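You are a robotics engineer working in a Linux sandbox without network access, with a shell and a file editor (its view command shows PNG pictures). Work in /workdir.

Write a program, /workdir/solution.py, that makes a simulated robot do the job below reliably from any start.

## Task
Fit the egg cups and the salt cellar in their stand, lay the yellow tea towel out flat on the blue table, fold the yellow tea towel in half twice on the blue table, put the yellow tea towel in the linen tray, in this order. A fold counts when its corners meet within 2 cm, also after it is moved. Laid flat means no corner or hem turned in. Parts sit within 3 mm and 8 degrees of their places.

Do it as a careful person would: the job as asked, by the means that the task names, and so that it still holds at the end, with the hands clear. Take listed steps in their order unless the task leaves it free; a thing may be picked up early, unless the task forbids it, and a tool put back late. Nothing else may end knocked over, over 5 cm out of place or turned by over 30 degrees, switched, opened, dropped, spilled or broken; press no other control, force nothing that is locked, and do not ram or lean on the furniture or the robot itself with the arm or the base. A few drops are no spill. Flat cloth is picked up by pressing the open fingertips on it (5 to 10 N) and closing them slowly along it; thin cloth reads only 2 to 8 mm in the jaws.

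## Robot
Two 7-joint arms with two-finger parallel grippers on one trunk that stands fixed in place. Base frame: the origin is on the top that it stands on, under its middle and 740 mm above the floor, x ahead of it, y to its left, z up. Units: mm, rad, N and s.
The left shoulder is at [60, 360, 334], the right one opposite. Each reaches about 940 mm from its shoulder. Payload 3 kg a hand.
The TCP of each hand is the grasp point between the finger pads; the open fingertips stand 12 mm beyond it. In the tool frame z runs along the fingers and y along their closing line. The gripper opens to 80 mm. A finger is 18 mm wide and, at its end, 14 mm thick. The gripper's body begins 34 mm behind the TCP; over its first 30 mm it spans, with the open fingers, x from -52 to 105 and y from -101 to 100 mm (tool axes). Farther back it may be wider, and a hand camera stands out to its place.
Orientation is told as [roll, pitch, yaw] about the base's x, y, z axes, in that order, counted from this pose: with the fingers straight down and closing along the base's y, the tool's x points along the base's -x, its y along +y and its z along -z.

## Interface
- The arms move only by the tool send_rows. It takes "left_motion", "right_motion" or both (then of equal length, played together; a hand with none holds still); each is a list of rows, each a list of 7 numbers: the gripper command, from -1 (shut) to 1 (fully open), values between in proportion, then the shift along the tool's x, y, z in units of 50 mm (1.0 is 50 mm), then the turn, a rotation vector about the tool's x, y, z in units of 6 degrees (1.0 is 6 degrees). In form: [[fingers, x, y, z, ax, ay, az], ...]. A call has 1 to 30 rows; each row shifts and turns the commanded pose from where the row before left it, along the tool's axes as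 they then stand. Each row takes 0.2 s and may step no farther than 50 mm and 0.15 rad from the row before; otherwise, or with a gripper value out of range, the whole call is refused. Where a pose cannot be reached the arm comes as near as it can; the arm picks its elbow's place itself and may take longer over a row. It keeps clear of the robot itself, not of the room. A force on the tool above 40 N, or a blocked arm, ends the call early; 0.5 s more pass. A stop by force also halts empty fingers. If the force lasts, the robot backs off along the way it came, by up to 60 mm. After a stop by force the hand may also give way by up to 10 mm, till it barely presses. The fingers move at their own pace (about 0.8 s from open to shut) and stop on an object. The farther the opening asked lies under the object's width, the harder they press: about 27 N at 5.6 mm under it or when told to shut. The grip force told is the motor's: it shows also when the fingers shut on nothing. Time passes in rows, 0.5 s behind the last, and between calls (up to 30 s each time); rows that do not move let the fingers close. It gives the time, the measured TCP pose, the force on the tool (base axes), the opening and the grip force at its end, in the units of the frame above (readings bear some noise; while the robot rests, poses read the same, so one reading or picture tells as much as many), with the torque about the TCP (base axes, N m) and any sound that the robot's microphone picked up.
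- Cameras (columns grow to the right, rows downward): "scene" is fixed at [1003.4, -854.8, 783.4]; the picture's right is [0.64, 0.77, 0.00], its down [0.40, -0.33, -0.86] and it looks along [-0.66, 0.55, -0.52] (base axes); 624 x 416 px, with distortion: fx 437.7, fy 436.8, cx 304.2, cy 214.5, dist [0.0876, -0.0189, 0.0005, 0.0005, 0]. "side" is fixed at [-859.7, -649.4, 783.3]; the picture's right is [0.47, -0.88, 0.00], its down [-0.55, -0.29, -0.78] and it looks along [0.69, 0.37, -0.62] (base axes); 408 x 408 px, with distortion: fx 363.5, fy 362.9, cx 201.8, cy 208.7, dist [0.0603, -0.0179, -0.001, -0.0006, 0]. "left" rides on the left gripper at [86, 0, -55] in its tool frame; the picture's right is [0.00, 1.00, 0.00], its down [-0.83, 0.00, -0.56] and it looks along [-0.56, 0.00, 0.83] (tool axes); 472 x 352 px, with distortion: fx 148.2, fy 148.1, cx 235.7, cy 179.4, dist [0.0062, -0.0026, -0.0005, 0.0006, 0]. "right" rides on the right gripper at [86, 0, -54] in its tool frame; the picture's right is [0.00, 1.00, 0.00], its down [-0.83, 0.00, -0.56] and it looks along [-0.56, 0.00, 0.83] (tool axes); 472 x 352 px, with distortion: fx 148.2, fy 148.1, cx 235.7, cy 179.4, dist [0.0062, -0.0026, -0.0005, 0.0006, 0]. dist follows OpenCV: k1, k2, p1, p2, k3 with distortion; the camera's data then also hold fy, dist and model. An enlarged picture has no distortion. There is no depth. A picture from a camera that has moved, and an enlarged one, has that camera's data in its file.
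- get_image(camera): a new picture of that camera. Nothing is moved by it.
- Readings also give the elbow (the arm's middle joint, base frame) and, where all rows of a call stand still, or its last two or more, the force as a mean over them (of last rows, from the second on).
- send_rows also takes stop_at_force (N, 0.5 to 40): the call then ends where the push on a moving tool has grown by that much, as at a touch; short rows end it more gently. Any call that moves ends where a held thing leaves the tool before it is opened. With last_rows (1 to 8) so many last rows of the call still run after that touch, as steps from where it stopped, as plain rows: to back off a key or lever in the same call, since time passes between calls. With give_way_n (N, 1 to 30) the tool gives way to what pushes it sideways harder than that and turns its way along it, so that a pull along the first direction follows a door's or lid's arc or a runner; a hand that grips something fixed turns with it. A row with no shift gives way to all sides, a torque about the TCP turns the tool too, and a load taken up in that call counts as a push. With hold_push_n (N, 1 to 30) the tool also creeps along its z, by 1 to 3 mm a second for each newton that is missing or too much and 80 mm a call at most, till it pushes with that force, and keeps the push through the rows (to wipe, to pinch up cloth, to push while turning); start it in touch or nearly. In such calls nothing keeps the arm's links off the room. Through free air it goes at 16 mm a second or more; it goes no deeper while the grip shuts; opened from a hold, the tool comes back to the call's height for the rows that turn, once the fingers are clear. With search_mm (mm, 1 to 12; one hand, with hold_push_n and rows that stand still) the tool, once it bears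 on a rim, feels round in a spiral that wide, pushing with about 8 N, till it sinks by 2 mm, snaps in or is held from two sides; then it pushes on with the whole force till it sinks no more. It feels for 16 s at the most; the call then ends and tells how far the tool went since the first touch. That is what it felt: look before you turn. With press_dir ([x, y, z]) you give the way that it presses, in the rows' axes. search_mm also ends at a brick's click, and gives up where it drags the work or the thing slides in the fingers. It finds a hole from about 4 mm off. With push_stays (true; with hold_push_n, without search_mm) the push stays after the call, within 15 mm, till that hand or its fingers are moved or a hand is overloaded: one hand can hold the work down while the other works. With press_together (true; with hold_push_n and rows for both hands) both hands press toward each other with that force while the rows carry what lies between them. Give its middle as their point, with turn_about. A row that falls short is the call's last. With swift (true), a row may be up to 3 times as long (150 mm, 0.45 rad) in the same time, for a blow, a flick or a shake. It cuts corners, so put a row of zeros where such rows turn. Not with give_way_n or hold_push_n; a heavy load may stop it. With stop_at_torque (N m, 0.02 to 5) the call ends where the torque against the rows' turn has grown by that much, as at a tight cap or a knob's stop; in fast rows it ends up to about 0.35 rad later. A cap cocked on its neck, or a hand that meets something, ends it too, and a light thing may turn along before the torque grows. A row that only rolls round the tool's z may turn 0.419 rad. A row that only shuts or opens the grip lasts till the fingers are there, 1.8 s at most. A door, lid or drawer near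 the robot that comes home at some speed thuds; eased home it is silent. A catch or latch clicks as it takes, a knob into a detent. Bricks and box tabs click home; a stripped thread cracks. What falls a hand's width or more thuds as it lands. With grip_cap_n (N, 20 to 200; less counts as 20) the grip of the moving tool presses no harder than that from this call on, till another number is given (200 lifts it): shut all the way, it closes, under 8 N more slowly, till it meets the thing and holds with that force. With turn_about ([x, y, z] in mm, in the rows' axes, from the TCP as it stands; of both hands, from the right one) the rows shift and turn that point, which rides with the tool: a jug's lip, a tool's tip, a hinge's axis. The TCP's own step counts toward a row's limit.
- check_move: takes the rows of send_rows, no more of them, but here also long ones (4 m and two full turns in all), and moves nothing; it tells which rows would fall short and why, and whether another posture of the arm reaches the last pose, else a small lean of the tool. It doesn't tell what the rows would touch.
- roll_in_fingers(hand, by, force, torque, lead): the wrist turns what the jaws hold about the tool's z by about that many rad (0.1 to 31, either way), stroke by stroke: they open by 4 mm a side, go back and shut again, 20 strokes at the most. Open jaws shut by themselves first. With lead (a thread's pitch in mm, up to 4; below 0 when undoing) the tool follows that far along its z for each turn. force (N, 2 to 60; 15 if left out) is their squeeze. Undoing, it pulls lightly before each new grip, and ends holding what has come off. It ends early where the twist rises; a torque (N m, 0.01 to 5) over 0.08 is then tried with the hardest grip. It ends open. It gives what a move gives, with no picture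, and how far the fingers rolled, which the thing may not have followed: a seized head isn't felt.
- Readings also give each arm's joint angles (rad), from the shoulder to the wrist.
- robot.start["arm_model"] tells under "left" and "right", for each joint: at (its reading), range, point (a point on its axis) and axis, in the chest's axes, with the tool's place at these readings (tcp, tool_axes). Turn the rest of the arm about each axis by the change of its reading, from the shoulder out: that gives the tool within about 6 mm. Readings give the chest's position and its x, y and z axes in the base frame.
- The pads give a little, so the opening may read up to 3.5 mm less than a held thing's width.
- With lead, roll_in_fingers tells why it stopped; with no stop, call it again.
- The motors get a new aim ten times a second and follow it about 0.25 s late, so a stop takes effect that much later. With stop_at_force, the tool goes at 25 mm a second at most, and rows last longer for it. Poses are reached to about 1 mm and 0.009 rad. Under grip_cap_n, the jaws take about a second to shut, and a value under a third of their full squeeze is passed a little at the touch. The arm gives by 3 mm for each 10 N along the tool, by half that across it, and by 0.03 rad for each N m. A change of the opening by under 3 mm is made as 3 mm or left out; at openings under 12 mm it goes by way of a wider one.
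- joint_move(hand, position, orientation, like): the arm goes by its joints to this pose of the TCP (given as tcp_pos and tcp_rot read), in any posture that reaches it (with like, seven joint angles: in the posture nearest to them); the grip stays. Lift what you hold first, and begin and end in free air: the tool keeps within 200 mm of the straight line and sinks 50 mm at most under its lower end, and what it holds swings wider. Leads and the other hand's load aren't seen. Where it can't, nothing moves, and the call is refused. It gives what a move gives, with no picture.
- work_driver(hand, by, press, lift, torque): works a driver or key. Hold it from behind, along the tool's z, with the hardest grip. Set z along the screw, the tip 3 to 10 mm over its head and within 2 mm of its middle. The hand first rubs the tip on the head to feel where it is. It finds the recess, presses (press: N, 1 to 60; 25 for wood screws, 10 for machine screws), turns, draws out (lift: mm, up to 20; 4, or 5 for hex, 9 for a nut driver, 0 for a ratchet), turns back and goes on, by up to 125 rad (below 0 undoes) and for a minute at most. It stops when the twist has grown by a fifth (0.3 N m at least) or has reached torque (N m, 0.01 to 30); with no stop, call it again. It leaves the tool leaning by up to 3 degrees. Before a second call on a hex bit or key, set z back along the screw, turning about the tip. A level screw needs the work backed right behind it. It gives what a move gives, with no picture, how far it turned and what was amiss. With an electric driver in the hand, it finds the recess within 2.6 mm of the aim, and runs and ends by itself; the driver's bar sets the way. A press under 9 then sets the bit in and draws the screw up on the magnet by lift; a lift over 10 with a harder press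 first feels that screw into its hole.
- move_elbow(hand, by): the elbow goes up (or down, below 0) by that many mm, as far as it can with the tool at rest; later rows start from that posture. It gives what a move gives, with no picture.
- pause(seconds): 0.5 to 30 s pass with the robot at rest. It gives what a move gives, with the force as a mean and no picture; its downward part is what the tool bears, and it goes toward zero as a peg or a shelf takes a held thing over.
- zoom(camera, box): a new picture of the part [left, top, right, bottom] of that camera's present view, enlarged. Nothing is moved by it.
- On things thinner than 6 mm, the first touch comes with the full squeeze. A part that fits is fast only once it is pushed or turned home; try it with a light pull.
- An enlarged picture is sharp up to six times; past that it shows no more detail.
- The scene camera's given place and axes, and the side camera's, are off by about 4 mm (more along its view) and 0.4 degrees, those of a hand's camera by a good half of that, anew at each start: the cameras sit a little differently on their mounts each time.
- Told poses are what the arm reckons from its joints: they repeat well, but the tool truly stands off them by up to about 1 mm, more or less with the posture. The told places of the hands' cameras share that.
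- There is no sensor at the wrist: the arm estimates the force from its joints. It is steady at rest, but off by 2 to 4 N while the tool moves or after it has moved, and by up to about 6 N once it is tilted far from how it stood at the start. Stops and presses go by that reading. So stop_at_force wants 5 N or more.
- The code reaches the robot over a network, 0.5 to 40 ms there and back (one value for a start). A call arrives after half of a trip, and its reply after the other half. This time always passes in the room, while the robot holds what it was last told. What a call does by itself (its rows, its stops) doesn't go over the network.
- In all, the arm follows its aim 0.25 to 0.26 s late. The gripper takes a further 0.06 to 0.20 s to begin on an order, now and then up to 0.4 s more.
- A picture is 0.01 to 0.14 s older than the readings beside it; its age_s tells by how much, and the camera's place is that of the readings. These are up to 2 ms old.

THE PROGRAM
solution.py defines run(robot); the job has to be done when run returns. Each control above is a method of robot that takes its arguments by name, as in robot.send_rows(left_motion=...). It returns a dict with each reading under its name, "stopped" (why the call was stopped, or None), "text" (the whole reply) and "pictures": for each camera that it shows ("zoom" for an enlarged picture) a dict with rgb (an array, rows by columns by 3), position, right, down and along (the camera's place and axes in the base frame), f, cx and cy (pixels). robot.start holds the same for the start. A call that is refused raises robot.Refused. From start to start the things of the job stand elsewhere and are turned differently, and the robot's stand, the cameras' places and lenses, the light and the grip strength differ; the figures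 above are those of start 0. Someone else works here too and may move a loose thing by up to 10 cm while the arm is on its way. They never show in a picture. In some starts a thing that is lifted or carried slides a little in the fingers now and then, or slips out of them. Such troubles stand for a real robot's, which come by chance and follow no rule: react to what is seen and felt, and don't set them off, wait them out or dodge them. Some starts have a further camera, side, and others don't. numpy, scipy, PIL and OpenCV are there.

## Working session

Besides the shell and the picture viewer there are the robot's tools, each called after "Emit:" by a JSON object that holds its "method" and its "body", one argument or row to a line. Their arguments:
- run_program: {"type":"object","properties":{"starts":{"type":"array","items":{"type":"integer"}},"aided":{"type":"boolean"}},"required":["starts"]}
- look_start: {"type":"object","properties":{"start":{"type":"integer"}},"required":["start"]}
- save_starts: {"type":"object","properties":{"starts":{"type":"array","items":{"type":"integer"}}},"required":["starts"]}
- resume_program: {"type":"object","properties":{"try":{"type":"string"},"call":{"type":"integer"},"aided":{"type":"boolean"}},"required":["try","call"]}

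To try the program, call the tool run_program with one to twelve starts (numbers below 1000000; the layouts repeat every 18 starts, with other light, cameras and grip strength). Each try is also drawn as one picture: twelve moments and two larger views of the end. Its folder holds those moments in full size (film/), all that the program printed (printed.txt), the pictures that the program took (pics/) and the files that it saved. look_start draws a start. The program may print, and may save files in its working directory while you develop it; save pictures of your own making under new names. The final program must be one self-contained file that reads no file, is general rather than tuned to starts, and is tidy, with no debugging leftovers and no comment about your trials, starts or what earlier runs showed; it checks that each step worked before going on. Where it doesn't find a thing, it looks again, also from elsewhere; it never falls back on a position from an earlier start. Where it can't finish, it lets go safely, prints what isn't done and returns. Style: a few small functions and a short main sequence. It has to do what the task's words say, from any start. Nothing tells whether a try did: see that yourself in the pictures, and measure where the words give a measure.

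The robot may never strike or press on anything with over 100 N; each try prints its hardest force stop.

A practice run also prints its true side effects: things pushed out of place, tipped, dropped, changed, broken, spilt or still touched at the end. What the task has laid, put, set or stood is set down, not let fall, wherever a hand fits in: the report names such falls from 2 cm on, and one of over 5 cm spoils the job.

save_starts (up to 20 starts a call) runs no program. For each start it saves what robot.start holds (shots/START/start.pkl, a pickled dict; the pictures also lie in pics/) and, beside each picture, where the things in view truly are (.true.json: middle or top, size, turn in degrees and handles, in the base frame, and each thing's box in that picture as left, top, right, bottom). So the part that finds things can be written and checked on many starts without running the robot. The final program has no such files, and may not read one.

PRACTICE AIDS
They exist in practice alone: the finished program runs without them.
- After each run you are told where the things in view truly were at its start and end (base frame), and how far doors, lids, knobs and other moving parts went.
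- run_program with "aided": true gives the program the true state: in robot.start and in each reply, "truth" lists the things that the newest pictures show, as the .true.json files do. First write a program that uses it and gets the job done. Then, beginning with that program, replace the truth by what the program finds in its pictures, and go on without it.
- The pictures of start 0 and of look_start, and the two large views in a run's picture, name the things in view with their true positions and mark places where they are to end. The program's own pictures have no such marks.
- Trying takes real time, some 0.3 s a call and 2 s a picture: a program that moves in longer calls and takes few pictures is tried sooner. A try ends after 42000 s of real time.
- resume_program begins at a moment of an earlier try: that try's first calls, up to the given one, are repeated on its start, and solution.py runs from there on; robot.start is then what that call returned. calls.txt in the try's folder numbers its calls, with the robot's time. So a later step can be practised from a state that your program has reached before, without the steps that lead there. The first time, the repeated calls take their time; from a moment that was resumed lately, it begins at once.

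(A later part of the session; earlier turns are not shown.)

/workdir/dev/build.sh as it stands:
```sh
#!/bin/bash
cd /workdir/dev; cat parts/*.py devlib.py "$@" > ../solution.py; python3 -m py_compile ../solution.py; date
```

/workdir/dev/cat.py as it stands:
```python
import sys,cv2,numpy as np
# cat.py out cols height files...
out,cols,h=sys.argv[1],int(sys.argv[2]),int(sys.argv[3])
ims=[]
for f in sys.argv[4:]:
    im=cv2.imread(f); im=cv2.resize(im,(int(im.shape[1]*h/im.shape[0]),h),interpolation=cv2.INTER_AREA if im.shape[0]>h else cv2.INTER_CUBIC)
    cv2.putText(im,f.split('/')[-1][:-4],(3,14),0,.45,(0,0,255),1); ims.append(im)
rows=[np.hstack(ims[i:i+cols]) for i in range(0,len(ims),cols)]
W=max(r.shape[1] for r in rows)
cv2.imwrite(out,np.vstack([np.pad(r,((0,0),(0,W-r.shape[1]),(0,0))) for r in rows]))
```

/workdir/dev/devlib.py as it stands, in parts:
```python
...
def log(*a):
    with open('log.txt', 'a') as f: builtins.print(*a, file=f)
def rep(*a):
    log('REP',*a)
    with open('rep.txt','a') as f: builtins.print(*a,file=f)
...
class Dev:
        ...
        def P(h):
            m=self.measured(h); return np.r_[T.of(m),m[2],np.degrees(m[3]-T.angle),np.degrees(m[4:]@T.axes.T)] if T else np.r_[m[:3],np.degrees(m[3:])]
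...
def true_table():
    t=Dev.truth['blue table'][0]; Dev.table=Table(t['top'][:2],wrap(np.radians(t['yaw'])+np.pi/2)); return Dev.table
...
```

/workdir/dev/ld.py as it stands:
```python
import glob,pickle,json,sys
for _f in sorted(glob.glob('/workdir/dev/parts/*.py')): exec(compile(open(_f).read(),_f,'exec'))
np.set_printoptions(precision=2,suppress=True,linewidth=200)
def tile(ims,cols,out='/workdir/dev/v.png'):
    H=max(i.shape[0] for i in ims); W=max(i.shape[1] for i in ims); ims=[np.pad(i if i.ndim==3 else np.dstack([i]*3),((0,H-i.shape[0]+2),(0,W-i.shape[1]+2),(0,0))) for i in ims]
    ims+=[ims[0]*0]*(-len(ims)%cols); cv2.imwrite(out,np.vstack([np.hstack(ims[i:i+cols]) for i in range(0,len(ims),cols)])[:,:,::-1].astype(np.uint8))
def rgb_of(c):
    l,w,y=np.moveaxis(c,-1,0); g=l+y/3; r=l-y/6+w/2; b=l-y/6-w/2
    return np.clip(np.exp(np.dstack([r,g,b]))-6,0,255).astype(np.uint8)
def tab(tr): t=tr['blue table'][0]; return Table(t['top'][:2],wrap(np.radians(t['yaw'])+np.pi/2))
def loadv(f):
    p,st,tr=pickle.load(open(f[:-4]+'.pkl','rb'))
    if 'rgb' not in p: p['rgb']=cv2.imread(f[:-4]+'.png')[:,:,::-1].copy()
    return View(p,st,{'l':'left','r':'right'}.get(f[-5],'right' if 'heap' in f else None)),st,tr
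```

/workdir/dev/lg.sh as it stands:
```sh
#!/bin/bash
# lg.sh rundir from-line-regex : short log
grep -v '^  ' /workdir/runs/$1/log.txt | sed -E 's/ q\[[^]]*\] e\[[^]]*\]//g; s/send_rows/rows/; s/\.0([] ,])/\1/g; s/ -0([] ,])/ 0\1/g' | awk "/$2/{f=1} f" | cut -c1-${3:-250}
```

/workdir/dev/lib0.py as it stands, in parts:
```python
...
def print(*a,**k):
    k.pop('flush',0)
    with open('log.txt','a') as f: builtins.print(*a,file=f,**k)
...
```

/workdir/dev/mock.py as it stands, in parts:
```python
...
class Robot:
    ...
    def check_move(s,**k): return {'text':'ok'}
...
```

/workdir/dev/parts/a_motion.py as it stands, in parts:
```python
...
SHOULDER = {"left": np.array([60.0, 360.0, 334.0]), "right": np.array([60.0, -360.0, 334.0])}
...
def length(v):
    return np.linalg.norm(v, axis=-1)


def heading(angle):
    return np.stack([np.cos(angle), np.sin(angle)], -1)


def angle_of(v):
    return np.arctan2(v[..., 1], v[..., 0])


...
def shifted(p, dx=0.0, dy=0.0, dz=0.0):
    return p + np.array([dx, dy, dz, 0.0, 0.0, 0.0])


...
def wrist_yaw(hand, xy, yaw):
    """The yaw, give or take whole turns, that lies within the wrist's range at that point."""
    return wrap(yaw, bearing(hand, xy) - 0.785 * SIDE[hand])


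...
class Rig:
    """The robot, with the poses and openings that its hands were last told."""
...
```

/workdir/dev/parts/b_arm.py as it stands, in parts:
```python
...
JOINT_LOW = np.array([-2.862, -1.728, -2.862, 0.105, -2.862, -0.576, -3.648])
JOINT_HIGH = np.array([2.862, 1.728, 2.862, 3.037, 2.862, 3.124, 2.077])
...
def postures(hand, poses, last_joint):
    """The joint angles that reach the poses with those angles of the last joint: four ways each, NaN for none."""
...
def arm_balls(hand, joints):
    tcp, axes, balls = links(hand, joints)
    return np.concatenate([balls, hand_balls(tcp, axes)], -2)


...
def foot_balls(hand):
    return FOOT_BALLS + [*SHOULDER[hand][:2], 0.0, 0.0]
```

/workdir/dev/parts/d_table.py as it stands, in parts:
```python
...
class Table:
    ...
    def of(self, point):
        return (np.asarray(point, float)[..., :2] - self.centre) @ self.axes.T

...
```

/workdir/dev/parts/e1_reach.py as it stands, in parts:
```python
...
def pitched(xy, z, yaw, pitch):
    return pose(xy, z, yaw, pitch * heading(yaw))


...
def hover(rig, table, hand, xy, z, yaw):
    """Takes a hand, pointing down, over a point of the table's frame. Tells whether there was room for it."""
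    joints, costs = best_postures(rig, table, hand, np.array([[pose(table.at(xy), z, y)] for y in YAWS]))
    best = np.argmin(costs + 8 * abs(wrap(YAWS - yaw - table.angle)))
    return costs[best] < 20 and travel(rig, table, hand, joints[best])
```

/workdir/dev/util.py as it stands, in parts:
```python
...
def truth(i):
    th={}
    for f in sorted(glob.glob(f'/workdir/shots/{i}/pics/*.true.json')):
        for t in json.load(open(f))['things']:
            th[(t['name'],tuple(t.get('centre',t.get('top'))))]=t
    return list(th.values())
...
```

Emit:
{"method": "run_program", "body": {
  "starts": [0,2,3,12,14,13],
  "aided": true
}}

```text
start 0: the program ran to its end; ended at 163 s after 101 calls; force stops 0; side effects: none; picture: runs/026_start0/film.png
truly, at the start (base frame, mm): egg cup stand middle [225.0, -326.0, 8.0], turned -30.0 degrees; banded egg cup middle [159.0, -10.0, 26.0], turned -59.0 degrees; banded egg cup middle [192.0, -157.0, 26.0], turned -21.0 degrees; banded egg cup middle [43.0, -106.0, 26.0], turned 57.0 degrees; banded egg cup middle [66.0, -198.0, 26.0], turned 20.0 degrees; blue salt cellar middle [386.0, -87.0, 35.0], turned 143.0 degrees; yellow tea towel middle [-385.0, -485.0, 20.0], its own corners [[-231.0, -452.0, 1.0], [-343.0, -502.0, 1.0], [-403.0, -473.0, 42.0], [-399.0, -640.0, 1.0]], 25% lying open; blue table top [290.0, 134.0, 0.0], turned -135.0 degrees; linen tray inside top [587.0, 361.0, 5.0], turned -141.0 degrees
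truly, at the end (base frame, mm): egg cup stand middle [225.0, -320.0, 8.0], turned -29.0 degrees; banded egg cup middle [265.0, -293.0, 32.0], turned 22.0 degrees; banded egg cup middle [177.0, -359.0, 32.0], turned 51.0 degrees; banded egg cup middle [240.0, -374.0, 34.0], turned 119.0 degrees; banded egg cup middle [228.0, -238.0, 26.0], turned -43.0 degrees; blue salt cellar middle [244.0, -334.0, 51.0], turned -173.0 degrees; yellow tea towel middle [-385.0, -485.0, 20.0], its own corners [[-231.0, -452.0, 1.0], [-343.0, -502.0, 1.0], [-403.0, -473.0, 42.0], [-399.0, -640.0, 1.0]], 25% lying open; blue table top [290.0, 134.0, 0.0], turned -135.0 degrees; linen tray inside top [587.0, 361.0, 5.0], turned -141.0 degrees; wooden perch middle [-244.0, -661.0, 18.0], turned 45.0 degrees; wooden perch middle [-216.0, -689.0, 18.0], turned 45.0 degrees; perch holder middle [-201.0, -704.0, 9.0], turned 45.0 degrees; wooden perch middle [-188.0, -717.0, 18.0], turned 45.0 degrees; green feeder roof middle [-421.0, -682.0, 13.0], turned 45.0 degrees; plastic plant pot middle [-491.0, -230.0, 60.0], turned -135.0 degrees; wooden perch middle [-159.0, -746.0, 18.0], turned 45.0 degrees

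start 2: the program ran to its end; ended at 136 s after 83 calls; force stops 0; side effects: none; picture: runs/026_start2/film.png
truly, at the start (base frame, mm): egg cup stand middle [474.0, -502.0, 8.0], turned 95.0 degrees; banded egg cup middle [326.0, -532.0, 26.0], turned 41.0 degrees; banded egg cup middle [531.0, -319.0, 26.0], turned 13.0 degrees; banded egg cup middle [199.0, -373.0, 26.0], turned -37.0 degrees; banded egg cup middle [390.0, -382.0, 26.0], turned -21.0 degrees; blue salt cellar middle [168.0, -447.0, 35.0], turned 1.0 degrees; yellow tea towel middle [144.0, -906.0, 22.0], its own corners [[250.0, -788.0, 1.0], [199.0, -888.0, 1.0], [-10.0, -908.0, 1.0], [239.0, -1020.0, 1.0]], 25% lying open; blue table top [210.0, -100.0, 0.0], turned -90.0 degrees; linen tray inside top [361.0, 365.0, 5.0], turned -89.0 degrees; plastic plant pot middle [-85.0, -910.0, 60.0], turned -90.0 degrees; succulent middle [-85.0, -570.0, 53.0], turned 160.0 degrees
truly, at the end (base frame, mm): egg cup stand middle [476.0, -504.0, 8.0], turned 93.0 degrees; banded egg cup middle [326.0, -532.0, 26.0], turned 41.0 degrees; banded egg cup middle [514.0, -462.0, 34.0], turned 10.0 degrees; banded egg cup middle [516.0, -543.0, 37.0], turned -80.0 degrees; banded egg cup middle [434.0, -465.0, 34.0], turned -23.0 degrees; blue salt cellar middle [476.0, -503.0, 43.0], turned 31.0 degrees; yellow tea towel middle [144.0, -906.0, 22.0], its own corners [[250.0, -788.0, 1.0], [199.0, -888.0, 1.0], [-10.0, -908.0, 1.0], [239.0, -1020.0, 1.0]], 25% lying open; blue table top [210.0, -100.0, 0.0], turned -90.0 degrees; linen tray inside top [361.0, 365.0, 5.0], turned -89.0 degrees; linen tray middle [361.0, 365.0, 15.0], turned 91.0 degrees

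start 3: the program ran to its end; ended at 153 s after 85 calls; force stops 0; side effects: none; picture: runs/026_start3/film.png
truly, at the start (base frame, mm): egg cup stand middle [196.0, -264.0, 8.0], turned -122.0 degrees; banded egg cup middle [80.0, -86.0, 26.0], turned -86.0 degrees; banded egg cup middle [395.0, -122.0, 26.0], turned -156.0 degrees; banded egg cup middle [12.0, -182.0, 26.0], turned -101.0 degrees; banded egg cup middle [59.0, 126.0, 26.0], turned -52.0 degrees; blue salt cellar middle [435.0, -20.0, 35.0], turned 14.0 degrees; yellow tea towel middle [-367.0, -291.0, 21.0], its own corners [[-206.0, -278.0, 1.0], [-303.0, -321.0, 1.0], [-397.0, -253.0, 31.0], [-420.0, -398.0, 1.0]], 22% lying open; blue table top [290.0, 205.0, 0.0], turned -135.0 degrees; linen tray inside top [590.0, 429.0, 5.0], turned -141.0 degrees
truly, at the end (base frame, mm): egg cup stand middle [199.0, -268.0, 8.0], turned -125.0 degrees; banded egg cup middle [209.0, -324.0, 34.0], turned -40.0 degrees; banded egg cup middle [189.0, -212.0, 34.0], turned -157.0 degrees; banded egg cup middle [12.0, -182.0, 26.0], turned -101.0 degrees; banded egg cup middle [256.0, -258.0, 34.0], turned 36.0 degrees; blue salt cellar middle [200.0, -269.0, 43.0], turned -61.0 degrees; yellow tea towel middle [-367.0, -291.0, 21.0], its own corners [[-206.0, -278.0, 1.0], [-303.0, -321.0, 1.0], [-397.0, -253.0, 31.0], [-420.0, -398.0, 1.0]], 22% lying open; blue table top [290.0, 205.0, 0.0], turned -135.0 degrees; linen tray inside top [590.0, 429.0, 5.0], turned -141.0 degrees; wooden perch middle [-244.0, -590.0, 18.0], turned 45.0 degrees; wooden perch middle [-216.0, -618.0, 18.0], turned 45.0 degrees; perch holder middle [-201.0, -633.0, 9.0], turned 45.0 degrees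; wooden perch middle [-188.0, -647.0, 18.0], turned 45.0 degrees; green feeder roof middle [-421.0, -612.0, 13.0], turned 45.0 degrees; plastic plant pot middle [-491.0, -159.0, 60.0], turned -135.0 degrees; wooden perch middle [-159.0, -675.0, 18.0], turned 45.0 degrees

start 12: the program ran to its end; ended at 41 s after 30 calls; force stops 0; side effects: none; picture: runs/026_start12/film.png
truly, at the start (base frame, mm): egg cup stand middle [220.0, -279.0, 8.0], turned 60.0 degrees; banded egg cup middle [34.0, -93.0, 26.0], turned 39.0 degrees; banded egg cup middle [209.0, -93.0, 26.0], turned -24.0 degrees; banded egg cup middle [92.0, -166.0, 26.0], turned 179.0 degrees; banded egg cup middle [84.0, 71.0, 26.0], turned 58.0 degrees; blue salt cellar middle [267.0, -131.0, 35.0], turned 145.0 degrees; yellow tea towel middle [-384.0, -439.0, 23.0], its own corners [[-229.0, -394.0, 1.0], [-332.0, -426.0, 1.0], [-415.0, -410.0, 33.0], [-363.0, -575.0, 1.0]], 21% lying open; blue table top [290.0, 205.0, 0.0], turned -135.0 degrees; linen tray inside top [583.0, 343.0, 5.0], turned -126.0 degrees
truly, at the end (base frame, mm): egg cup stand middle [220.0, -279.0, 8.0], turned 60.0 degrees; banded egg cup middle [34.0, -93.0, 26.0], turned 39.0 degrees; banded egg cup middle [209.0, -93.0, 26.0], turned -24.0 degrees; banded egg cup middle [92.0, -166.0, 26.0], turned 179.0 degrees; banded egg cup middle [84.0, 71.0, 26.0], turned 58.0 degrees; blue salt cellar middle [267.0, -131.0, 35.0], turned 145.0 degrees; yellow tea towel middle [-384.0, -439.0, 23.0], its own corners [[-229.0, -394.0, 1.0], [-332.0, -426.0, 1.0], [-415.0, -410.0, 33.0], [-363.0, -575.0, 1.0]], 21% lying open; blue table top [290.0, 205.0, 0.0], turned -135.0 degrees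; linen tray inside top [583.0, 343.0, 5.0], turned -126.0 degrees; wooden perch middle [-244.0, -590.0, 18.0], turned 45.0 degrees; wooden perch middle [-216.0, -618.0, 18.0], turned 45.0 degrees; perch holder middle [-201.0, -633.0, 9.0], turned 45.0 degrees; wooden perch middle [-188.0, -647.0, 18.0], turned 45.0 degrees; green feeder roof middle [-421.0, -612.0, 13.0], turned 45.0 degrees; plastic plant pot middle [-491.0, -159.0, 60.0], turned -135.0 degrees; wooden perch middle [-159.0, -675.0, 18.0], turned 45.0 degrees

start 14: the program ran to its end; ended at 46 s after 32 calls; force stops 0; side effects: none; picture: runs/026_start14/film.png
truly, at the start (base frame, mm): egg cup stand middle [163.0, -253.0, 8.0], turned -125.0 degrees; banded egg cup middle [288.0, -32.0, 26.0], turned -55.0 degrees; banded egg cup middle [89.0, -93.0, 26.0], turned -158.0 degrees; banded egg cup middle [394.0, -46.0, 26.0], turned 6.0 degrees; banded egg cup middle [182.0, -29.0, 26.0], turned 96.0 degrees; blue salt cellar middle [267.0, -172.0, 35.0], turned -117.0 degrees; yellow tea towel middle [-315.0, -339.0, 22.0], its own corners [[-151.0, -333.0, 1.0], [-260.0, -350.0, 1.0], [-354.0, -285.0, 61.0], [-396.0, -459.0, 1.0]], 27% lying open; blue table top [290.0, 205.0, 0.0], turned -135.0 degrees; linen tray inside top [599.0, 414.0, 5.0], turned -135.0 degrees
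truly, at the end (base frame, mm): egg cup stand middle [163.0, -253.0, 8.0], turned -125.0 degrees; banded egg cup middle [288.0, -32.0, 26.0], turned -55.0 degrees; banded egg cup middle [156.0, -280.0, 35.0], turned 30.0 degrees; banded egg cup middle [394.0, -46.0, 26.0], turned 6.0 degrees; banded egg cup middle [182.0, -29.0, 26.0], turned 96.0 degrees; blue salt cellar middle [267.0, -172.0, 35.0], turned -117.0 degrees; yellow tea towel middle [-315.0, -339.0, 22.0], its own corners [[-151.0, -333.0, 1.0], [-260.0, -350.0, 1.0], [-354.0, -285.0, 61.0], [-396.0, -459.0, 1.0]], 27% lying open; blue table top [290.0, 205.0, 0.0], turned -135.0 degrees; linen tray inside top [599.0, 414.0, 5.0], turned -135.0 degrees; wooden perch middle [-244.0, -590.0, 18.0], turned 45.0 degrees; wooden perch middle [-216.0, -618.0, 18.0], turned 45.0 degrees; perch holder middle [-201.0, -633.0, 9.0], turned 45.0 degrees; wooden perch middle [-188.0, -647.0, 18.0], turned 45.0 degrees; green feeder roof middle [-421.0, -612.0, 13.0], turned 45.0 degrees; plastic plant pot middle [-491.0, -159.0, 60.0], turned -135.0 degrees; wooden perch middle [-159.0, -675.0, 18.0], turned 45.0 degrees

start 13: the program ran to its end; ended at 155 s after 90 calls; force stops 0; side effects: none; picture: runs/026_start13/film.png
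truly, at the start (base frame, mm): egg cup stand middle [510.0, -509.0, 8.0], turned -166.0 degrees; banded egg cup middle [175.0, -593.0, 26.0], turned 159.0 degrees; banded egg cup middle [462.0, -260.0, 26.0], turned 62.0 degrees; banded egg cup middle [235.0, -393.0, 26.0], turned 125.0 degrees; banded egg cup middle [363.0, -316.0, 26.0], turned 142.0 degrees; blue salt cellar middle [332.0, -459.0, 35.0], turned -106.0 degrees; yellow tea towel middle [178.0, -908.0, 21.0], its own corners [[311.0, -830.0, 1.0], [238.0, -905.0, 1.0], [114.0, -849.0, 3.0], [222.0, -1005.0, 12.0]], 21% lying open; blue table top [210.0, -100.0, 0.0], turned -90.0 degrees; linen tray inside top [366.0, 241.0, 5.0], turned -113.0 degrees; plastic plant pot middle [-85.0, -910.0, 60.0], turned -90.0 degrees; succulent middle [-85.0, -570.0, 53.0], turned 160.0 degrees; linen tray middle [366.0, 241.0, 15.0], turned 67.0 degrees
truly, at the end (base frame, mm): egg cup stand middle [510.0, -511.0, 8.0], turned -166.0 degrees; banded egg cup middle [557.0, -540.0, 34.0], turned -157.0 degrees; banded egg cup middle [481.0, -561.0, 34.0], turned 16.0 degrees; banded egg cup middle [540.0, -463.0, 34.0], turned 155.0 degrees; banded egg cup middle [462.0, -483.0, 34.0], turned 143.0 degrees; blue salt cellar middle [510.0, -511.0, 43.0], turned -91.0 degrees; yellow tea towel middle [178.0, -908.0, 21.0], its own corners [[311.0, -830.0, 1.0], [238.0, -905.0, 1.0], [114.0, -849.0, 3.0], [222.0, -1005.0, 12.0]], 21% lying open; blue table top [210.0, -100.0, 0.0], turned -90.0 degrees; linen tray inside top [366.0, 241.0, 5.0], turned -113.0 degrees; linen tray middle [366.0, 241.0, 15.0], turned 67.0 degrees
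```

```bash
cd /workdir; for s in 0 2 3 12 13 14; do echo "== $s"; grep -v 'lookout.*True' runs/026_start$s/rep.txt | cut -c1-200; tail -1 runs/026_start$s/log.txt; done; dev/lg.sh 026_start2 '#1[0-9] ' 200 | head -24
```

```text
== 0
5
0 l pitch 0.4 33 #16
TROUBLE #28 it found no way there; nothing moved
1 l pitch 0.2 10 #30
 w 45.0 e [-0.4 -1.5] -> [-0.8 4.0] z14.6 t17 
2 l pitch 0.4 22 #46
 w 44.1 e [-0.9 2.8] -> [1.4 6.9] z8.7 t11 stopped in row 1 (left hand): it sank and bears again, or is held from
3 l pitch 0.0 8 #62
 w 44.6 e [3.8 1.1] -> [6.0 -3.8] z14.0 t17 
4 l pitch 0.0 9 #77
TROUBLE #87 it found no way there; nothing moved
EXC #91 Trouble('a hand cannot get to its place') ['shift', 'go']
REAL 168
== 2
5
0 r pitch 0.4 16 #11
 w 44.2 e [-0.8 2.9] -> [-2.0 1.4] z8.4 t4 stopped in row 1 (right hand): it sank and bears again, or is held fro
1 r pitch 0.0 14 #24
TROUBLE #29 it found no way there; nothing moved
2 r pitch 0.0 0 #31
 w 45.4 e [-0.0 0.0] -> [-1.4 -0.1] z7.8 t4 stopped in row 1 (right hand): it sank and bears again, or is held fro
3 r pitch -0.8 50 #46
 w 44.8 e [1.3 -0.8] -> [-0.4 -4.5] z13.7 t17 
4 r pitch -0.8 50 #63
 w 22.4 e [2.4 1.8] -> [1.2 -2.0] z8.2 t9 stopped in row 1 (right hand): it sank and bears again, or is held fro
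end [-112,13,0,0] [4,-3,8,0] [-1,-5,5,17] [3,1,8,0] [2,-1,8,0] t 136.2
REAL 128
== 3
5
0 l pitch 0.4 31 #15
TROUBLE #22 a hand cannot get to its place
1 l pitch 0.2 18 #24
 w 44.9 e [0.0 0.0] -> [-5.3 -2.3] z7.4 t18 
2 l pitch 0.0 0 #40
 w 43.2 e [-0.1 1.5] -> [1.1 -0.0] z7.9 t5 stopped in row 1 (left hand): it sank and bears again, or is held from
3 l pitch 0.2 32 #55
 w 43.8 e [2.3 -1.9] -> [-2.1 -2.9] z7.6 t6 stopped in row 1 (left hand): it sank and bears again, or is held from
4 l pitch 0.2 13 #71
 w 22.3 e [-2.4 -3.2] -> [2.6 -5.6] z7.5 t18 
end [0,-5,8,0] [6,-3,8,0] [-129,95,0,0] [5,-7,8,0] [4,-5,8,0] t 152.9
REAL 153
== 12
5
0 l pitch 0.4 28 #17
TROUBLE #24 a hand cannot get to its place
EXC #28 Trouble('a hand cannot get to its place') ['shift', 'go']
REAL 32
== 13
5
0 r pitch 0.2 18 #11
 w 43.5 e [1.5 -0.3] -> [0.6 -0.7] z7.9 t3 stopped in row 1 (right hand): it sank and bears again, or is held fro
1 r pitch 0.0 1 #28
 w 45.0 e [2.9 -0.9] -> [-1.3 -4.3] z8.2 t5 stopped in row 1 (right hand): it sank and bears again, or is held fro
2 r pitch -0.6 41 #41
 w 44.5 e [3.3 -2.3] -> [-3.1 -1.9] z10.4 t17 
3 r pitch -0.2 22 #58
 w 45.5 e [-0.0 0.0] -> [0.3 -3.1] z7.5 t6 stopped in row 1 (right hand): it sank and bears again, or is held fro
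4 r pitch -0.2 22 #75
 w 22.2 e [1.3 0.8] -> [-0.7 -2.7] z7.1 t6 stopped in row 1 (right hand): it sank and bears again, or is held fro
end [-1,-2,8,0] [0,-4,8,0] [1,-2,8,0] [0,-3,8,0] [0,-2,8,0] t 155.1
REAL 147
== 14
5
0 l pitch 0.4 39 #15
TROUBLE #24 it found no way there; nothing moved
EXC #28 Trouble('a hand cannot get to its place') ['shift', 'go']
REAL 39
#10 s06_over_r
#11 s07_over_r
REP 5
REP 0 r pitch 0.4 16 #11
#12 rows t 17.4 r [141.2 -190.1 379.8 194.9 -0.2 -0.1] F[2,-1,-2] w64.0/0 
#13 joint_mov t 19.6 r [212.2 -290.9 125.9 164.9 -22 5.9] F[1,0,1] w64.0/0.2 
#14 s08_pick_r
#15 rows t 20.9 r [179.8 -281.5 46.7 165 -22.2 5.8] F[0,-1,1] w64.0/0 
#16 rows t 22.6 r [179.5 -281.8 46.5 165 -22.2 5.8] F[-1,0,-1] w44.2/26.2 
#17 rows t 23.9 r [211.9 -290.5 125.9 164.9 -22.2 5.9] F[-1,2,-3] w44.2/26.3 
#18 joint_mov t 25 r [220.9 -365.9 122.8 164.9 -22.1 5.8] F[-1,-1,0] w44.2/26.3 
#19 s09_place_r
#20 rows t 26.2 r [218.9 -362 64.9 165 -22.1 5.8] F[0,1,-1] w44.2/26.3 
#21 rows t 30.4 r [218.7 -364.2 54.4 165.2 -22.5 6.2] F[-2,0,0] w44.2/25.6 stopped in row 1 (right hand): it sank and bears again, or is held from two sides; the com
 [-1.6, -0.1, 0.2]
right_mean force: [-0.88, 0.78, 5.64]
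right_wrist_torque: [0.08, -0.23, -0.09]
right_width: 44.2
right_grip_force: 25.6
right_joint angles: [-0.304, 0.304, 0.028, 2.484, -0.016, 0.761, -3.147]
right_elbow: [225.9, -409.9, 610.8]
right joints allow a turn about the tool's z of: [5.934, -0.524]
the right tool went since the first touch: [-0.9, -1.8, -8.1]
chest position: [-0, 0, 333.9]
```

```bash
cd /workdir; ls runs/026_start13/*.png | tr '\n' ' ' | sed 's|runs/026_start13/||g'; python3 dev/cat.py dev/v.png 3 400 runs/026_start13/s{11,12,13,20,21,22}_*.png; for s in 0 2 3 12 14; do echo "== $s"; grep -B3 -m2 'TROUBLE' runs/026_start$s/log.txt | cut -c1-330; done; grep -i refus runs/026_start2/calls.txt | cut -c1-300 | head -5
```

```text
film.png s01_tray_l.png s02_over_r.png s03_over_r.png s04_over_r.png s05_over_r.png s06_over_r.png s07_over_r.png s08_pick_r.png s09_place_r.png s10_done_r.png s11_pick_r.png s12_place_r.png s13_done_r.png s14_pick_r.png s15_place_r.png s16_done_r.png s17_pick_r.png s18_place_r.png s19_done_r.png s20_pick_r.png s21_place_r.png s22_done_r.png == 0
#26 joint_mov t 43.5 l [243.3 -379.4 132.0 -130.6 -7.0 -13.3] F[0,1,1] w45.4/26.9 q[0.94,0.69,0.44,1.7,-0.01,0.8,-1.77] e[183,130,531] 
#27 joint_mov t 44.5 l [246.8 -400.1 124.9 -118.0 -6.4 -17.4] F[-2,1,0] w45.4/27.2 q[0.89,0.75,0.52,1.68,-0.04,0.74,-1.54] e[196,126,517] 
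#28 joint_mov t 45.5 l [250.1 -407.8 123.9 -111.6 -6.1 -19.9] F[0,6,2] w45.4/26.7 q[0.9,0.76,0.52,1.67,0.0,0.71,-1.46] e[197,123,513] 
REP TROUBLE #28 it found no way there; nothing moved
--
#85 joint_mov t 157.0 l [320.2 -262.5 150.5 -86.0 3.1 1.4] F[-1,0,-1] w22.2/27.2 q[0.74,0.7,0.52,1.64,-0.49,0.89,-0.83] e[223,155,529] 
#86 joint_mov t 158.0 l [300.9 -320.0 142.4 -81.0 1.2 0.9] F[-2,0,0] w22.2/27.2 q[0.77,0.78,0.61,1.57,-0.55,0.95,-0.64] e[221,138,511] 
#87 joint_mov t 158.9 l [290.9 -345.9 139.5 -78.2 0.8 0.5] F[-2,-1,-1] w22.2/27.0 q[0.79,0.81,0.64,1.55,-0.57,0.97,-0.54] e[218,131,504] 
REP TROUBLE #87 it found no way there; nothing moved
== 2
#27 joint_mov t 39.2 r [200.8 -470.2 156.7 209.2 4.2 -5.1] F[0,1,-2] w64.0/0.1 q[-2.29,0.92,1.62,2.65,-1.31,0.98,-3.31] e[-40,-601,530] 
#28 joint_mov t 40.1 r [153.9 -454.3 136.7 -150.8 1.4 -2.3] F[1,0,-1] w64.0/0.1 q[-2.4,1.02,1.62,2.76,-1.35,1.07,-3.33] e[-83,-601,502] 
#29 joint_mov t 41.0 r [133.3 -443.8 130.7 -150.2 0.6 -1.4] F[2,0,-2] w64.0/0.1 q[-2.46,1.09,1.62,2.81,-1.39,1.13,-3.34] e[-105,-599,483] 
REP TROUBLE #29 it found no way there; nothing moved
== 3
#20 send_rows t 34.1 l [92.3 -443.8 120.0 -119.7 -11.4 -19.8] F[1,0,0] w64.1/0.1 q[1.37,0.31,0.18,2.3,0.68,0.55,-1.92] e[80,187,610] 
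#21 send_rows t 34.8 l [92.3 -443.6 120.0 -119.7 -11.4 -19.8] F[1,0,0] w64.1/0.0 q[1.37,0.31,0.18,2.3,0.68,0.55,-1.92] e[80,187,610] 
#22 send_rows t 35.6 l [92.3 -443.6 120.0 -119.7 -11.4 -19.8] F[1,0,0] w64.1/0.1 q[1.37,0.31,0.18,2.3,0.68,0.55,-1.92] e[80,187,610] 
REP TROUBLE #22 a hand cannot get to its place
== 12
#22 send_rows t 36.8 l [148.2 -386.5 118.8 -150.0 -19.9 -11.5] F[0,0,-1] w64.0/0.0 q[1.24,0.39,0.13,2.12,0.41,0.86,-2.34] e[113,171,595] 
#23 send_rows t 37.5 l [148.4 -386.5 119.0 -150.0 -19.9 -11.5] F[0,0,-1] w64.0/0.0 q[1.24,0.39,0.13,2.12,0.41,0.86,-2.34] e[113,171,595] 
#24 send_rows t 38.3 l [148.4 -386.5 118.9 -150.0 -19.9 -11.5] F[0,0,-1] w64.0/0.1 q[1.24,0.39,0.13,2.12,0.41,0.86,-2.34] e[113,171,595] 
REP TROUBLE #24 a hand cannot get to its place
--
    try: f(robot)
         ~^^^^^^^
  File "solution.py", line 1006, in run
    rep('TROUBLE #%d'%Dev.n,e); rig.grip([h],64); rig.shift([h],dz=80)
== 14
#22 send_rows t 37.2 l [100.9 -361.0 126.0 -195.1 -22.1 6.2] F[4,2,0] w44.9/29.5 q[1.26,0.33,0.17,2.17,0.1,1.02,-2.82] e[101,184,606] 
#23 joint_mov t 40.6 l [206.8 -438.3 127.6 -91.5 9.6 -12.2] F[3,1,1] w44.8/28.4 q[1.33,0.42,0.12,2.17,0.05,0.29,-0.99] e[98,158,588] 
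#24 joint_mov t 41.9 l [202.7 -445.3 124.7 -68.0 13.1 -14.2] F[4,15,5] w44.8/28.5 q[1.37,0.43,0.11,2.2,0.03,0.17,-0.55] e[93,156,587] 
REP TROUBLE #24 it found no way there; nothing moved
--
    try: f(robot)
         ~^^^^^^^
  File "solution.py", line 1006, in run
    rep('TROUBLE #%d'%Dev.n,e); rig.grip([h],64); rig.shift([h],dz=80)
```

View /workdir/dev/v.png

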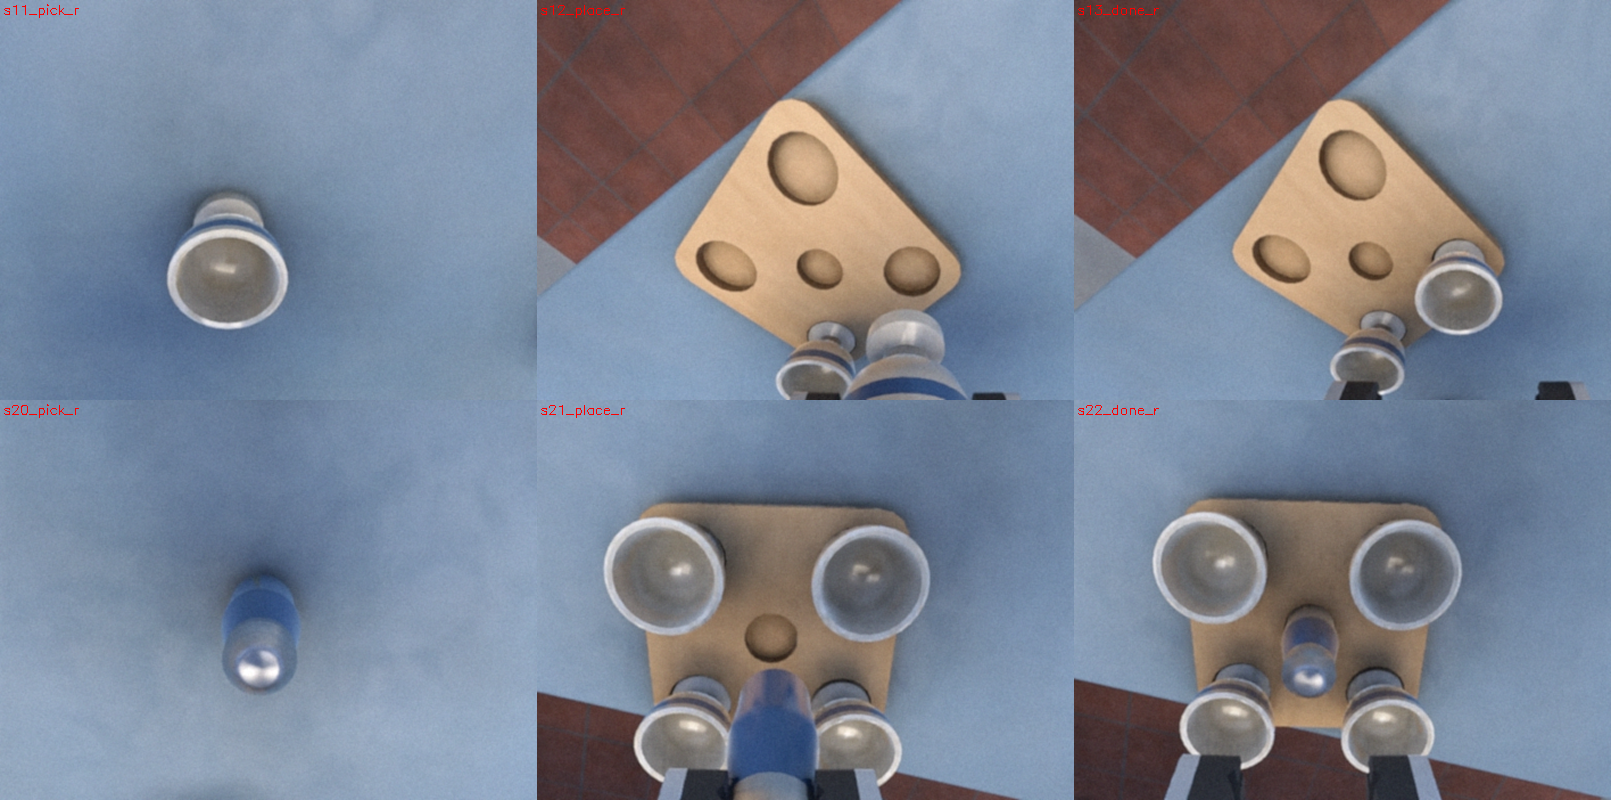

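```bash
cd /workdir; head -c 1500 runs/004_start4/printed.txt; echo; grep -h "check " runs/*/log.txt | sed -E 's/[0-9.]+/N/g' | cut -c1-260 | sort | uniq -c | sort -rn | head -8; grep -h -o "short[^)]*)" runs/026_start{3,12}/log.txt | head -3; sed -n 18,22p runs/026_start12/calls.txt | cut -c1-300
```

```text
WALL 1798816426.7780895 /workdir/runs/004_start4
send_rows real 7.2 t 4.3 None right [220.0, -820.9, 15.3] [0.002, 0.002, -2.33] [-2.2, 0.3, -1.1] 40.1 0.1 []
send_rows real 10.2 t 6.5 None right [221.1, -822.4, 14.4] [0.007, 0.0, -2.33] [-1.4, -0.2, 7.1] 2.6 30.2 []
zoom real 1.6 t None None right None None None None None ['zoom']
send_rows real 9.7 t 8.0 None right [220.4, -819.8, 197.4] [0.0, 0.003, -2.33] [-2.3, -1.1, 0.7] 2.6 30.2 []
TOWEL [[235.0, -804.0, 182.0], [194.0, -866.0, 1.0], [95.0, -930.0, 16.0], [207.0, -1033.0, 1.0]] 0.24 221.0
WALL 1798816455.4257634

18 32.2 s joint_move
19 33.1 s send_rows
20 36.0 s joint_move
21 36.1 s zoom
22 36.8 s send_rows
```

```bash
cd /workdir/dev; cat > e23.py <<'E'
import re
def probe(rig,h,centre,b,z,rel,pitch,r0=300,r1=70,tag=''):
    yaw=b+rel; P=[pitched(centre+heading(b)*r,z,wrist_yaw(h,centre+heading(b)*r0,yaw),pitch) for r in np.arange(r0,r1-1,-10.)]
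    rows=rig.rows({h:[shifted(P[0],dz=120)]+P},400.,1.2)[h]; n=len(rows)-len(P)
    try: r=rig.robot.check_move(**{h+'_motion':rows[:30]})
    except rig.robot.Refused as e: return 'REF'
    t=r['text']; log(tag,h,z,round(rel,1),pitch,n,t[:500].replace('\n',' | '),{k:v for k,v in r.items() if k not in('text','truth')})
    m=re.search(r'rows? (\d+)',t)
    return str(r0-10*(int(m.group(1))-1-n)) if m and 'short' in t else 'ok'
@guarded
def run(robot):
    rig=Rig(robot); T=true_table(); F=SHOULDER['right'][:2]; s=np.array(Dev.truth['egg cup stand'][0]['centre'][:2]); b=angle_of(s-F)
    hover(rig,T,'left',(100,400),380,-np.pi/2); hover(rig,T,'right',T.of(F+heading(b)*330),300,b-T.angle)
    for z in(55,125):
        for rel in(0,np.pi,np.pi/2): rep('own',z,round(rel,1),*['%.1f:%s'%(p,probe(rig,'right',F,b,z,rel,p,280)) for p in(-.8,-.4,0,.4,.8)])
    hover(rig,T,'right',(20,-830),330,-2.); hover(rig,T,'left',(200,-100),300,-np.pi/2)
    for z in(55,125):
        for rel in(0,np.pi,np.pi/2): rep('other',z,round(rel,1),*['%.1f:%s'%(p,probe(rig,'left',F,b+.3,z,rel,p,300)) for p in(-.8,-.4,0,.4,.8)])
    for z in(55,125,300):
        rep('mast',z,*['%.1f:%s'%(rel,probe(rig,'left',np.zeros(2),.3,z,rel,0,220,0)) for rel in(0,np.pi,np.pi/2)])
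E
./build.sh e23.py
```

```text
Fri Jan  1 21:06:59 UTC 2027
```

Emit:
{"method": "run_program", "body": {
  "starts": [12],
  "aided": true
}}

```text
start 12: the program ran to its end; ended at 18 s after 73 calls; force stops 0; side effects: none; picture: runs/027_start12/film.png
truly, at the start (base frame, mm): egg cup stand middle [220.0, -279.0, 8.0], turned 60.0 degrees; banded egg cup middle [34.0, -93.0, 26.0], turned 39.0 degrees; banded egg cup middle [209.0, -93.0, 26.0], turned -24.0 degrees; banded egg cup middle [92.0, -166.0, 26.0], turned 179.0 degrees; banded egg cup middle [84.0, 71.0, 26.0], turned 58.0 degrees; blue salt cellar middle [267.0, -131.0, 35.0], turned 145.0 degrees; yellow tea towel middle [-384.0, -439.0, 23.0], its own corners [[-229.0, -394.0, 1.0], [-332.0, -426.0, 1.0], [-415.0, -410.0, 33.0], [-363.0, -575.0, 1.0]], 21% lying open; blue table top [290.0, 205.0, 0.0], turned -135.0 degrees; linen tray inside top [583.0, 343.0, 5.0], turned -126.0 degrees
truly, at the end (base frame, mm): egg cup stand middle [220.0, -279.0, 8.0], turned 60.0 degrees; banded egg cup middle [34.0, -93.0, 26.0], turned 39.0 degrees; banded egg cup middle [209.0, -93.0, 26.0], turned -24.0 degrees; banded egg cup middle [92.0, -166.0, 26.0], turned 179.0 degrees; banded egg cup middle [84.0, 71.0, 26.0], turned 58.0 degrees; blue salt cellar middle [267.0, -131.0, 35.0], turned 145.0 degrees; yellow tea towel middle [-384.0, -439.0, 23.0], its own corners [[-229.0, -394.0, 1.0], [-332.0, -426.0, 1.0], [-415.0, -410.0, 33.0], [-363.0, -575.0, 1.0]], 21% lying open; blue table top [290.0, 205.0, 0.0], turned -135.0 degrees; linen tray inside top [583.0, 343.0, 5.0], turned -126.0 degrees; wooden perch middle [-244.0, -590.0, 18.0], turned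 45.0 degrees; wooden perch middle [-216.0, -618.0, 18.0], turned 45.0 degrees; perch holder middle [-201.0, -633.0, 9.0], turned 45.0 degrees; wooden perch middle [-188.0, -647.0, 18.0], turned 45.0 degrees; green feeder roof middle [-421.0, -612.0, 13.0], turned 45.0 degrees; plastic plant pot middle [-491.0, -159.0, 60.0], turned -135.0 degrees; wooden perch middle [-159.0, -675.0, 18.0], turned 45.0 degrees
```

```bash
cd /workdir; cat runs/027_start12/rep.txt; grep -v '^#\|^REP' runs/027_start12/log.txt | sed -n '3p;8p;38p;39p;62p' | cut -c1-900
```

```text
own 55 0 -0.8:110 -0.4:170 0.0:220 0.4:290 0.8:290
own 55 3.1 -0.8:300 -0.4:290 0.0:280 0.4:180 0.8:110
own 55 1.6 -0.8:190 -0.4:220 0.0:220 0.4:220 0.8:190
own 125 0 -0.8:120 -0.4:160 0.0:250 0.4:290 0.8:290
own 125 3.1 -0.8:300 -0.4:290 0.0:270 0.4:180 0.8:110
own 125 1.6 -0.8:190 -0.4:250 0.0:250 0.4:240 0.8:190
other 55 0 -0.8:110 -0.4:170 0.0:210 0.4:310 0.8:310
other 55 3.1 -0.8:310 -0.4:310 0.0:150 0.4:130 0.8:110
other 55 1.6 -0.8:200 -0.4:200 0.0:200 0.4:200 0.8:200
other 125 0 -0.8:110 -0.4:140 0.0:180 0.4:310 0.8:320
other 125 3.1 -0.8:310 -0.4:310 0.0:180 0.4:110 0.8:110
other 125 1.6 -0.8:190 -0.4:170 0.0:180 0.4:170 0.8:200
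mast 55 0.0:120 3.1:70 1.6:120
mast 125 0.0:100 3.1:50 1.6:100
mast 300 0.0:60 3.1:10 1.6:60
 right 55 0 0 1 right hand would fall short: row 8, 9, 10, 11, 12, 13, 14, 15, 16, 17, 18, 19, 20, 21, 22, 23 (row 8: joint 4 at its end (1 is at the shoulder); short by 12.0 mm and 0.0 rad; no clear posture reaches the last pose from here) {'stopped': None, 'right hand would fall short': 'row 8, 9, 10, 11, 12, 13, 14, 15, 16, 17, 18, 19, 20, 21, 22, 23 (row 8: joint 4 at its end (1 is at the shoulder); short by 12.0 mm and 0.0 rad; no clear posture reaches the last pose from here)', 'pictures': {}}
 right 55 3.1 0 3 right hand would fall short: row 4, 5, 6, 7, 8, 9, 10, 11, 12, 13, 14, 15, 16, 17, 18, 19, 20, 21, 22, 23, 24, 25 (row 4: the arm would meet the robot's body; short by 40.0 mm and 0.0 rad; no clear posture reaches the last pose from here) {'stopped': None, 'right hand would fall short': "row 4, 5, 6, 7, 8, 9, 10, 11, 12, 13, 14, 15, 16, 17, 18, 19, 20, 21, 22, 23, 24, 25 (row 4: the arm would meet the robot's body; short by 40.0 mm and 0.0 rad; no clear posture reaches the last pose from here)", 'pictures': {}}
 left 55 3.1 0 1 left hand would fall short: row 17, 18, 19, 20, 21, 22, 23, 24, 25 (row 17: the arm would meet the robot's body; short by 9.0 mm and 0.0 rad; no clear posture reaches the last pose from here) {'stopped': None, 'left hand would fall short': "row 17, 18, 19, 20, 21, 22, 23, 24, 25 (row 17: the arm would meet the robot's body; short by 9.0 mm and 0.0 rad; no clear posture reaches the last pose from here)", 'pictures': {}}
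 left 55 3.1 0.4 1 left hand would fall short: row 19, 20, 21, 22, 23, 24, 25 (row 19: the arm would meet the robot's body; short by 6.0 mm and 0.0 rad; no clear posture reaches the last pose from here) {'stopped': None, 'left hand would fall short': "row 19, 20, 21, 22, 23, 24, 25 (row 19: the arm would meet the robot's body; short by 6.0 mm and 0.0 rad; no clear posture reaches the last pose from here)", 'pictures': {}}
 left 55 3.1 0 1 left hand would fall short: row 17, 18, 19, 20, 21, 22, 23, 24 (row 17: the arm would meet the robot's body; short by 11.0 mm and 0.0 rad; no clear posture reaches the last pose from here) {'stopped': None, 'left hand would fall short': "row 17, 18, 19, 20, 21, 22, 23, 24 (row 17: the arm would meet the robot's body; short by 11.0 mm and 0.0 rad; no clear posture reaches the last pose from here)", 'pictures': {}}
```

```bash
cd /workdir/dev; cat > t6.py <<'E'
exec(open('ld.py').read()); import re,util
F=SHOULDER['right'][:2]; b=angle_of(np.array([220,-279.])-F); L=open('../runs/027_start12/log.txt').read().split('\n')
q={}
for l in L:
    m=re.match(r'#\d+ joint_mov t \S+ ([lr]) .* q(\[.*?\])',l)
    if m: q[{'l':'left','r':'right'}[m.group(1)]]=np.array(eval(m.group(2)))
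    m=re.match(r' (left|right) (\d+) (\S+) (\S+) (\d) .*?\(row (\d+): (.*?); short by (\S+) mm',l)
    if l.startswith('REP mast'): break
    if not m or len([x for x in L[:L.index(l)] if x.startswith('REP other')])==6: continue
    h=m.group(1); z,rel,p,n,row,by=[float(m.group(i)) for i in(2,3,4,5,6,8)]; r=(280 if h=='right' else 300)-10*(row-1-n)+by; bb=b+.3*(h=='left')
    if row<=n+1 or 'body' not in m.group(7): print(h[0],z,rel,p,int(r),m.group(7)[:24],end=' ;; '); continue
    P=pitched(F+heading(bb)*r,z,bb+rel,p); Q=postures(h,P,np.linspace(-3.6,2.05,200)); Q=Q[((Q>JOINT_LOW)&(Q<JOINT_HIGH)).all(1)]
    if not len(Q): print('noIK',end=' ;; '); continue
    Q=Q[np.argmin(length((Q-q[h])[:,:6]))]; B=arm_balls(h,Q); FB=foot_balls('right'); R=arm_balls('right',q['right'] if h=='left' else Q)
    def g(A,C): D=length(A[:,None,:3]-C[:,:3])-A[:,None,3]-C[:,3]; i,j=np.unravel_index(D.argmin(),D.shape); return '%d(%d,%d)'%(D.min(),i,j)
    print('\n',h[0],z,rel,p,int(r),'foot',g(B[9:],FB),'arm',g(B[9:],R[:5]),'q4 %.2f'%Q[3],end=' ')
E
python3 t6.py
```

```text
r 55.0 0.0 -0.8 115 joint 4 at its end (1 is ;; 
 r 55.0 0.0 -0.4 176 foot 28(12,1) arm -31(1,1) q4 3.04 r 55.0 0.0 0.0 232 joint 4 at its end (1 is ;; r 55.0 0.0 0.4 339 joint 4 at its end (1 is ;; r 55.0 0.0 0.8 367 joint 4 at its end (1 is ;; r 55.0 3.1 -0.8 331 joint 2, 4 at its end (1 ;; r 55.0 3.1 -0.4 337 joint 2, 4 at its end (1 ;; r 55.0 3.1 0.0 320 the arm would meet the r ;; r 55.0 3.1 0.4 191 joint 4, 7 at its end (1 ;; r 55.0 3.1 0.8 115 joint 4 at its end (1 is ;; 
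 r 55.0 1.6 -0.8 203 foot 34(2,3) arm 17(1,0) q4 3.00 r 55.0 1.6 -0.4 231 joint 4 at its end (1 is ;; r 55.0 1.6 0.0 231 joint 4 at its end (1 is ;; r 55.0 1.6 0.4 231 joint 4 at its end (1 is ;; 
 r 55.0 1.6 0.8 201 foot 45(10,0) arm 104(3,1) q4 2.99 r 125.0 0.0 -0.8 128 joint 4 at its end (1 is ;; r 125.0 0.0 -0.4 169 joint 2, 4 at its end (1 ;; r 125.0 0.0 0.0 260 joint 4 at its end (1 is ;; r 125.0 0.0 0.4 326 joint 4 at its end (1 is ;; r 125.0 0.0 0.8 328 joint 2, 4 at its end (1 ;; r 125.0 3.1 -0.8 314 joint 2, 4 at its end (1 ;; r 125.0 3.1 -0.4 308 joint 2, 4 at its end (1 ;; 
 r 125.0 3.1 0.0 280 foot 73(2,3) arm 14(1,1) q4 3.03 
 r 125.0 3.1 0.4 191 foot 88(2,3) arm 4(1,1) q4 3.03 
 r 125.0 3.1 0.8 114 foot 41(11,2) arm 25(2,1) q4 3.03 r 125.0 1.6 -0.8 202 joint 2, 4 at its end (1 ;; 
 r 125.0 1.6 -0.4 260 foot 62(2,3) arm 11(1,1) q4 3.03 r 125.0 1.6 0.0 260 joint 4 at its end (1 is ;; r 125.0 1.6 0.4 246 joint 4 at its end (1 is ;; 
 r 125.0 1.6 0.8 196 foot 42(10,2) arm 38(3,0) q4 3.04 
 l 55.0 0.0 -0.8 114 foot 6(12,1) arm 48(1,3) q4 1.92 
 l 55.0 0.0 -0.4 176 foot 28(12,1) arm 76(2,1) q4 2.07 
 l 55.0 0.0 0.0 215 foot 40(12,0) arm 79(4,2) q4 2.05 l 55.0 0.0 0.4 317 the arm would meet the o ;; l 55.0 0.0 0.8 372 the arm would meet the o ;; l 55.0 3.1 -0.8 375 the arm would meet the o ;; l 55.0 3.1 -0.4 318 the arm would meet the o ;; 
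 l 55.0 3.1 0.0 159 foot 40(11,0) arm 35(4,2) q4 1.93 
 l 55.0 3.1 0.4 136 foot 41(11,1) arm 49(2,1) q4 1.99 
 l 55.0 3.1 0.8 114 foot 36(20,4) arm 50(1,3) q4 1.91 
 l 55.0 1.6 -0.8 204 foot 44(10,0) arm 138(4,1) q4 2.25 
 l 55.0 1.6 -0.4 206 foot 43(10,0) arm 100(4,1) q4 2.21 
 l 55.0 1.6 0.0 206 foot 42(10,1) arm 71(4,2) q4 2.03 
 l 55.0 1.6 0.4 206 foot 45(10,0) arm 45(2,2) q4 1.71 
 l 55.0 1.6 0.8 204 foot 48(10,0) arm 46(1,3) q4 1.24 
 l 125.0 0.0 -0.8 114 foot 5(12,3) arm 20(2,3) q4 1.99 l 125.0 0.0 -0.4 150 the arm would meet the o ;; l 125.0 0.0 0.0 189 the arm would meet the o ;; l 125.0 0.0 0.4 357 the arm would meet the o ;; l 125.0 0.0 0.8 339 the arm would meet the o ;; l 125.0 3.1 -0.8 391 the arm would meet the o ;; l 125.0 3.1 -0.4 358 the arm would meet the o ;; l 125.0 3.1 0.0 189 the arm would meet the o ;; l 125.0 3.1 0.4 120 the arm would meet the o ;; 
 l 125.0 3.1 0.8 114 foot 41(11,2) arm 21(2,3) q4 1.98 
 l 125.0 1.6 -0.8 198 foot 40(10,2) arm 92(16,1) q4 2.17 l 125.0 1.6 -0.4 174 the arm would meet the o ;; l 125.0 1.6 0.0 189 the arm would meet the o ;; 
 l 125.0 1.6 0.4 180 foot 19(10,2) arm -11(2,2) q4 1.67 l 125.0 1.6 0.8 206 the arm would meet the o ;; 
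```

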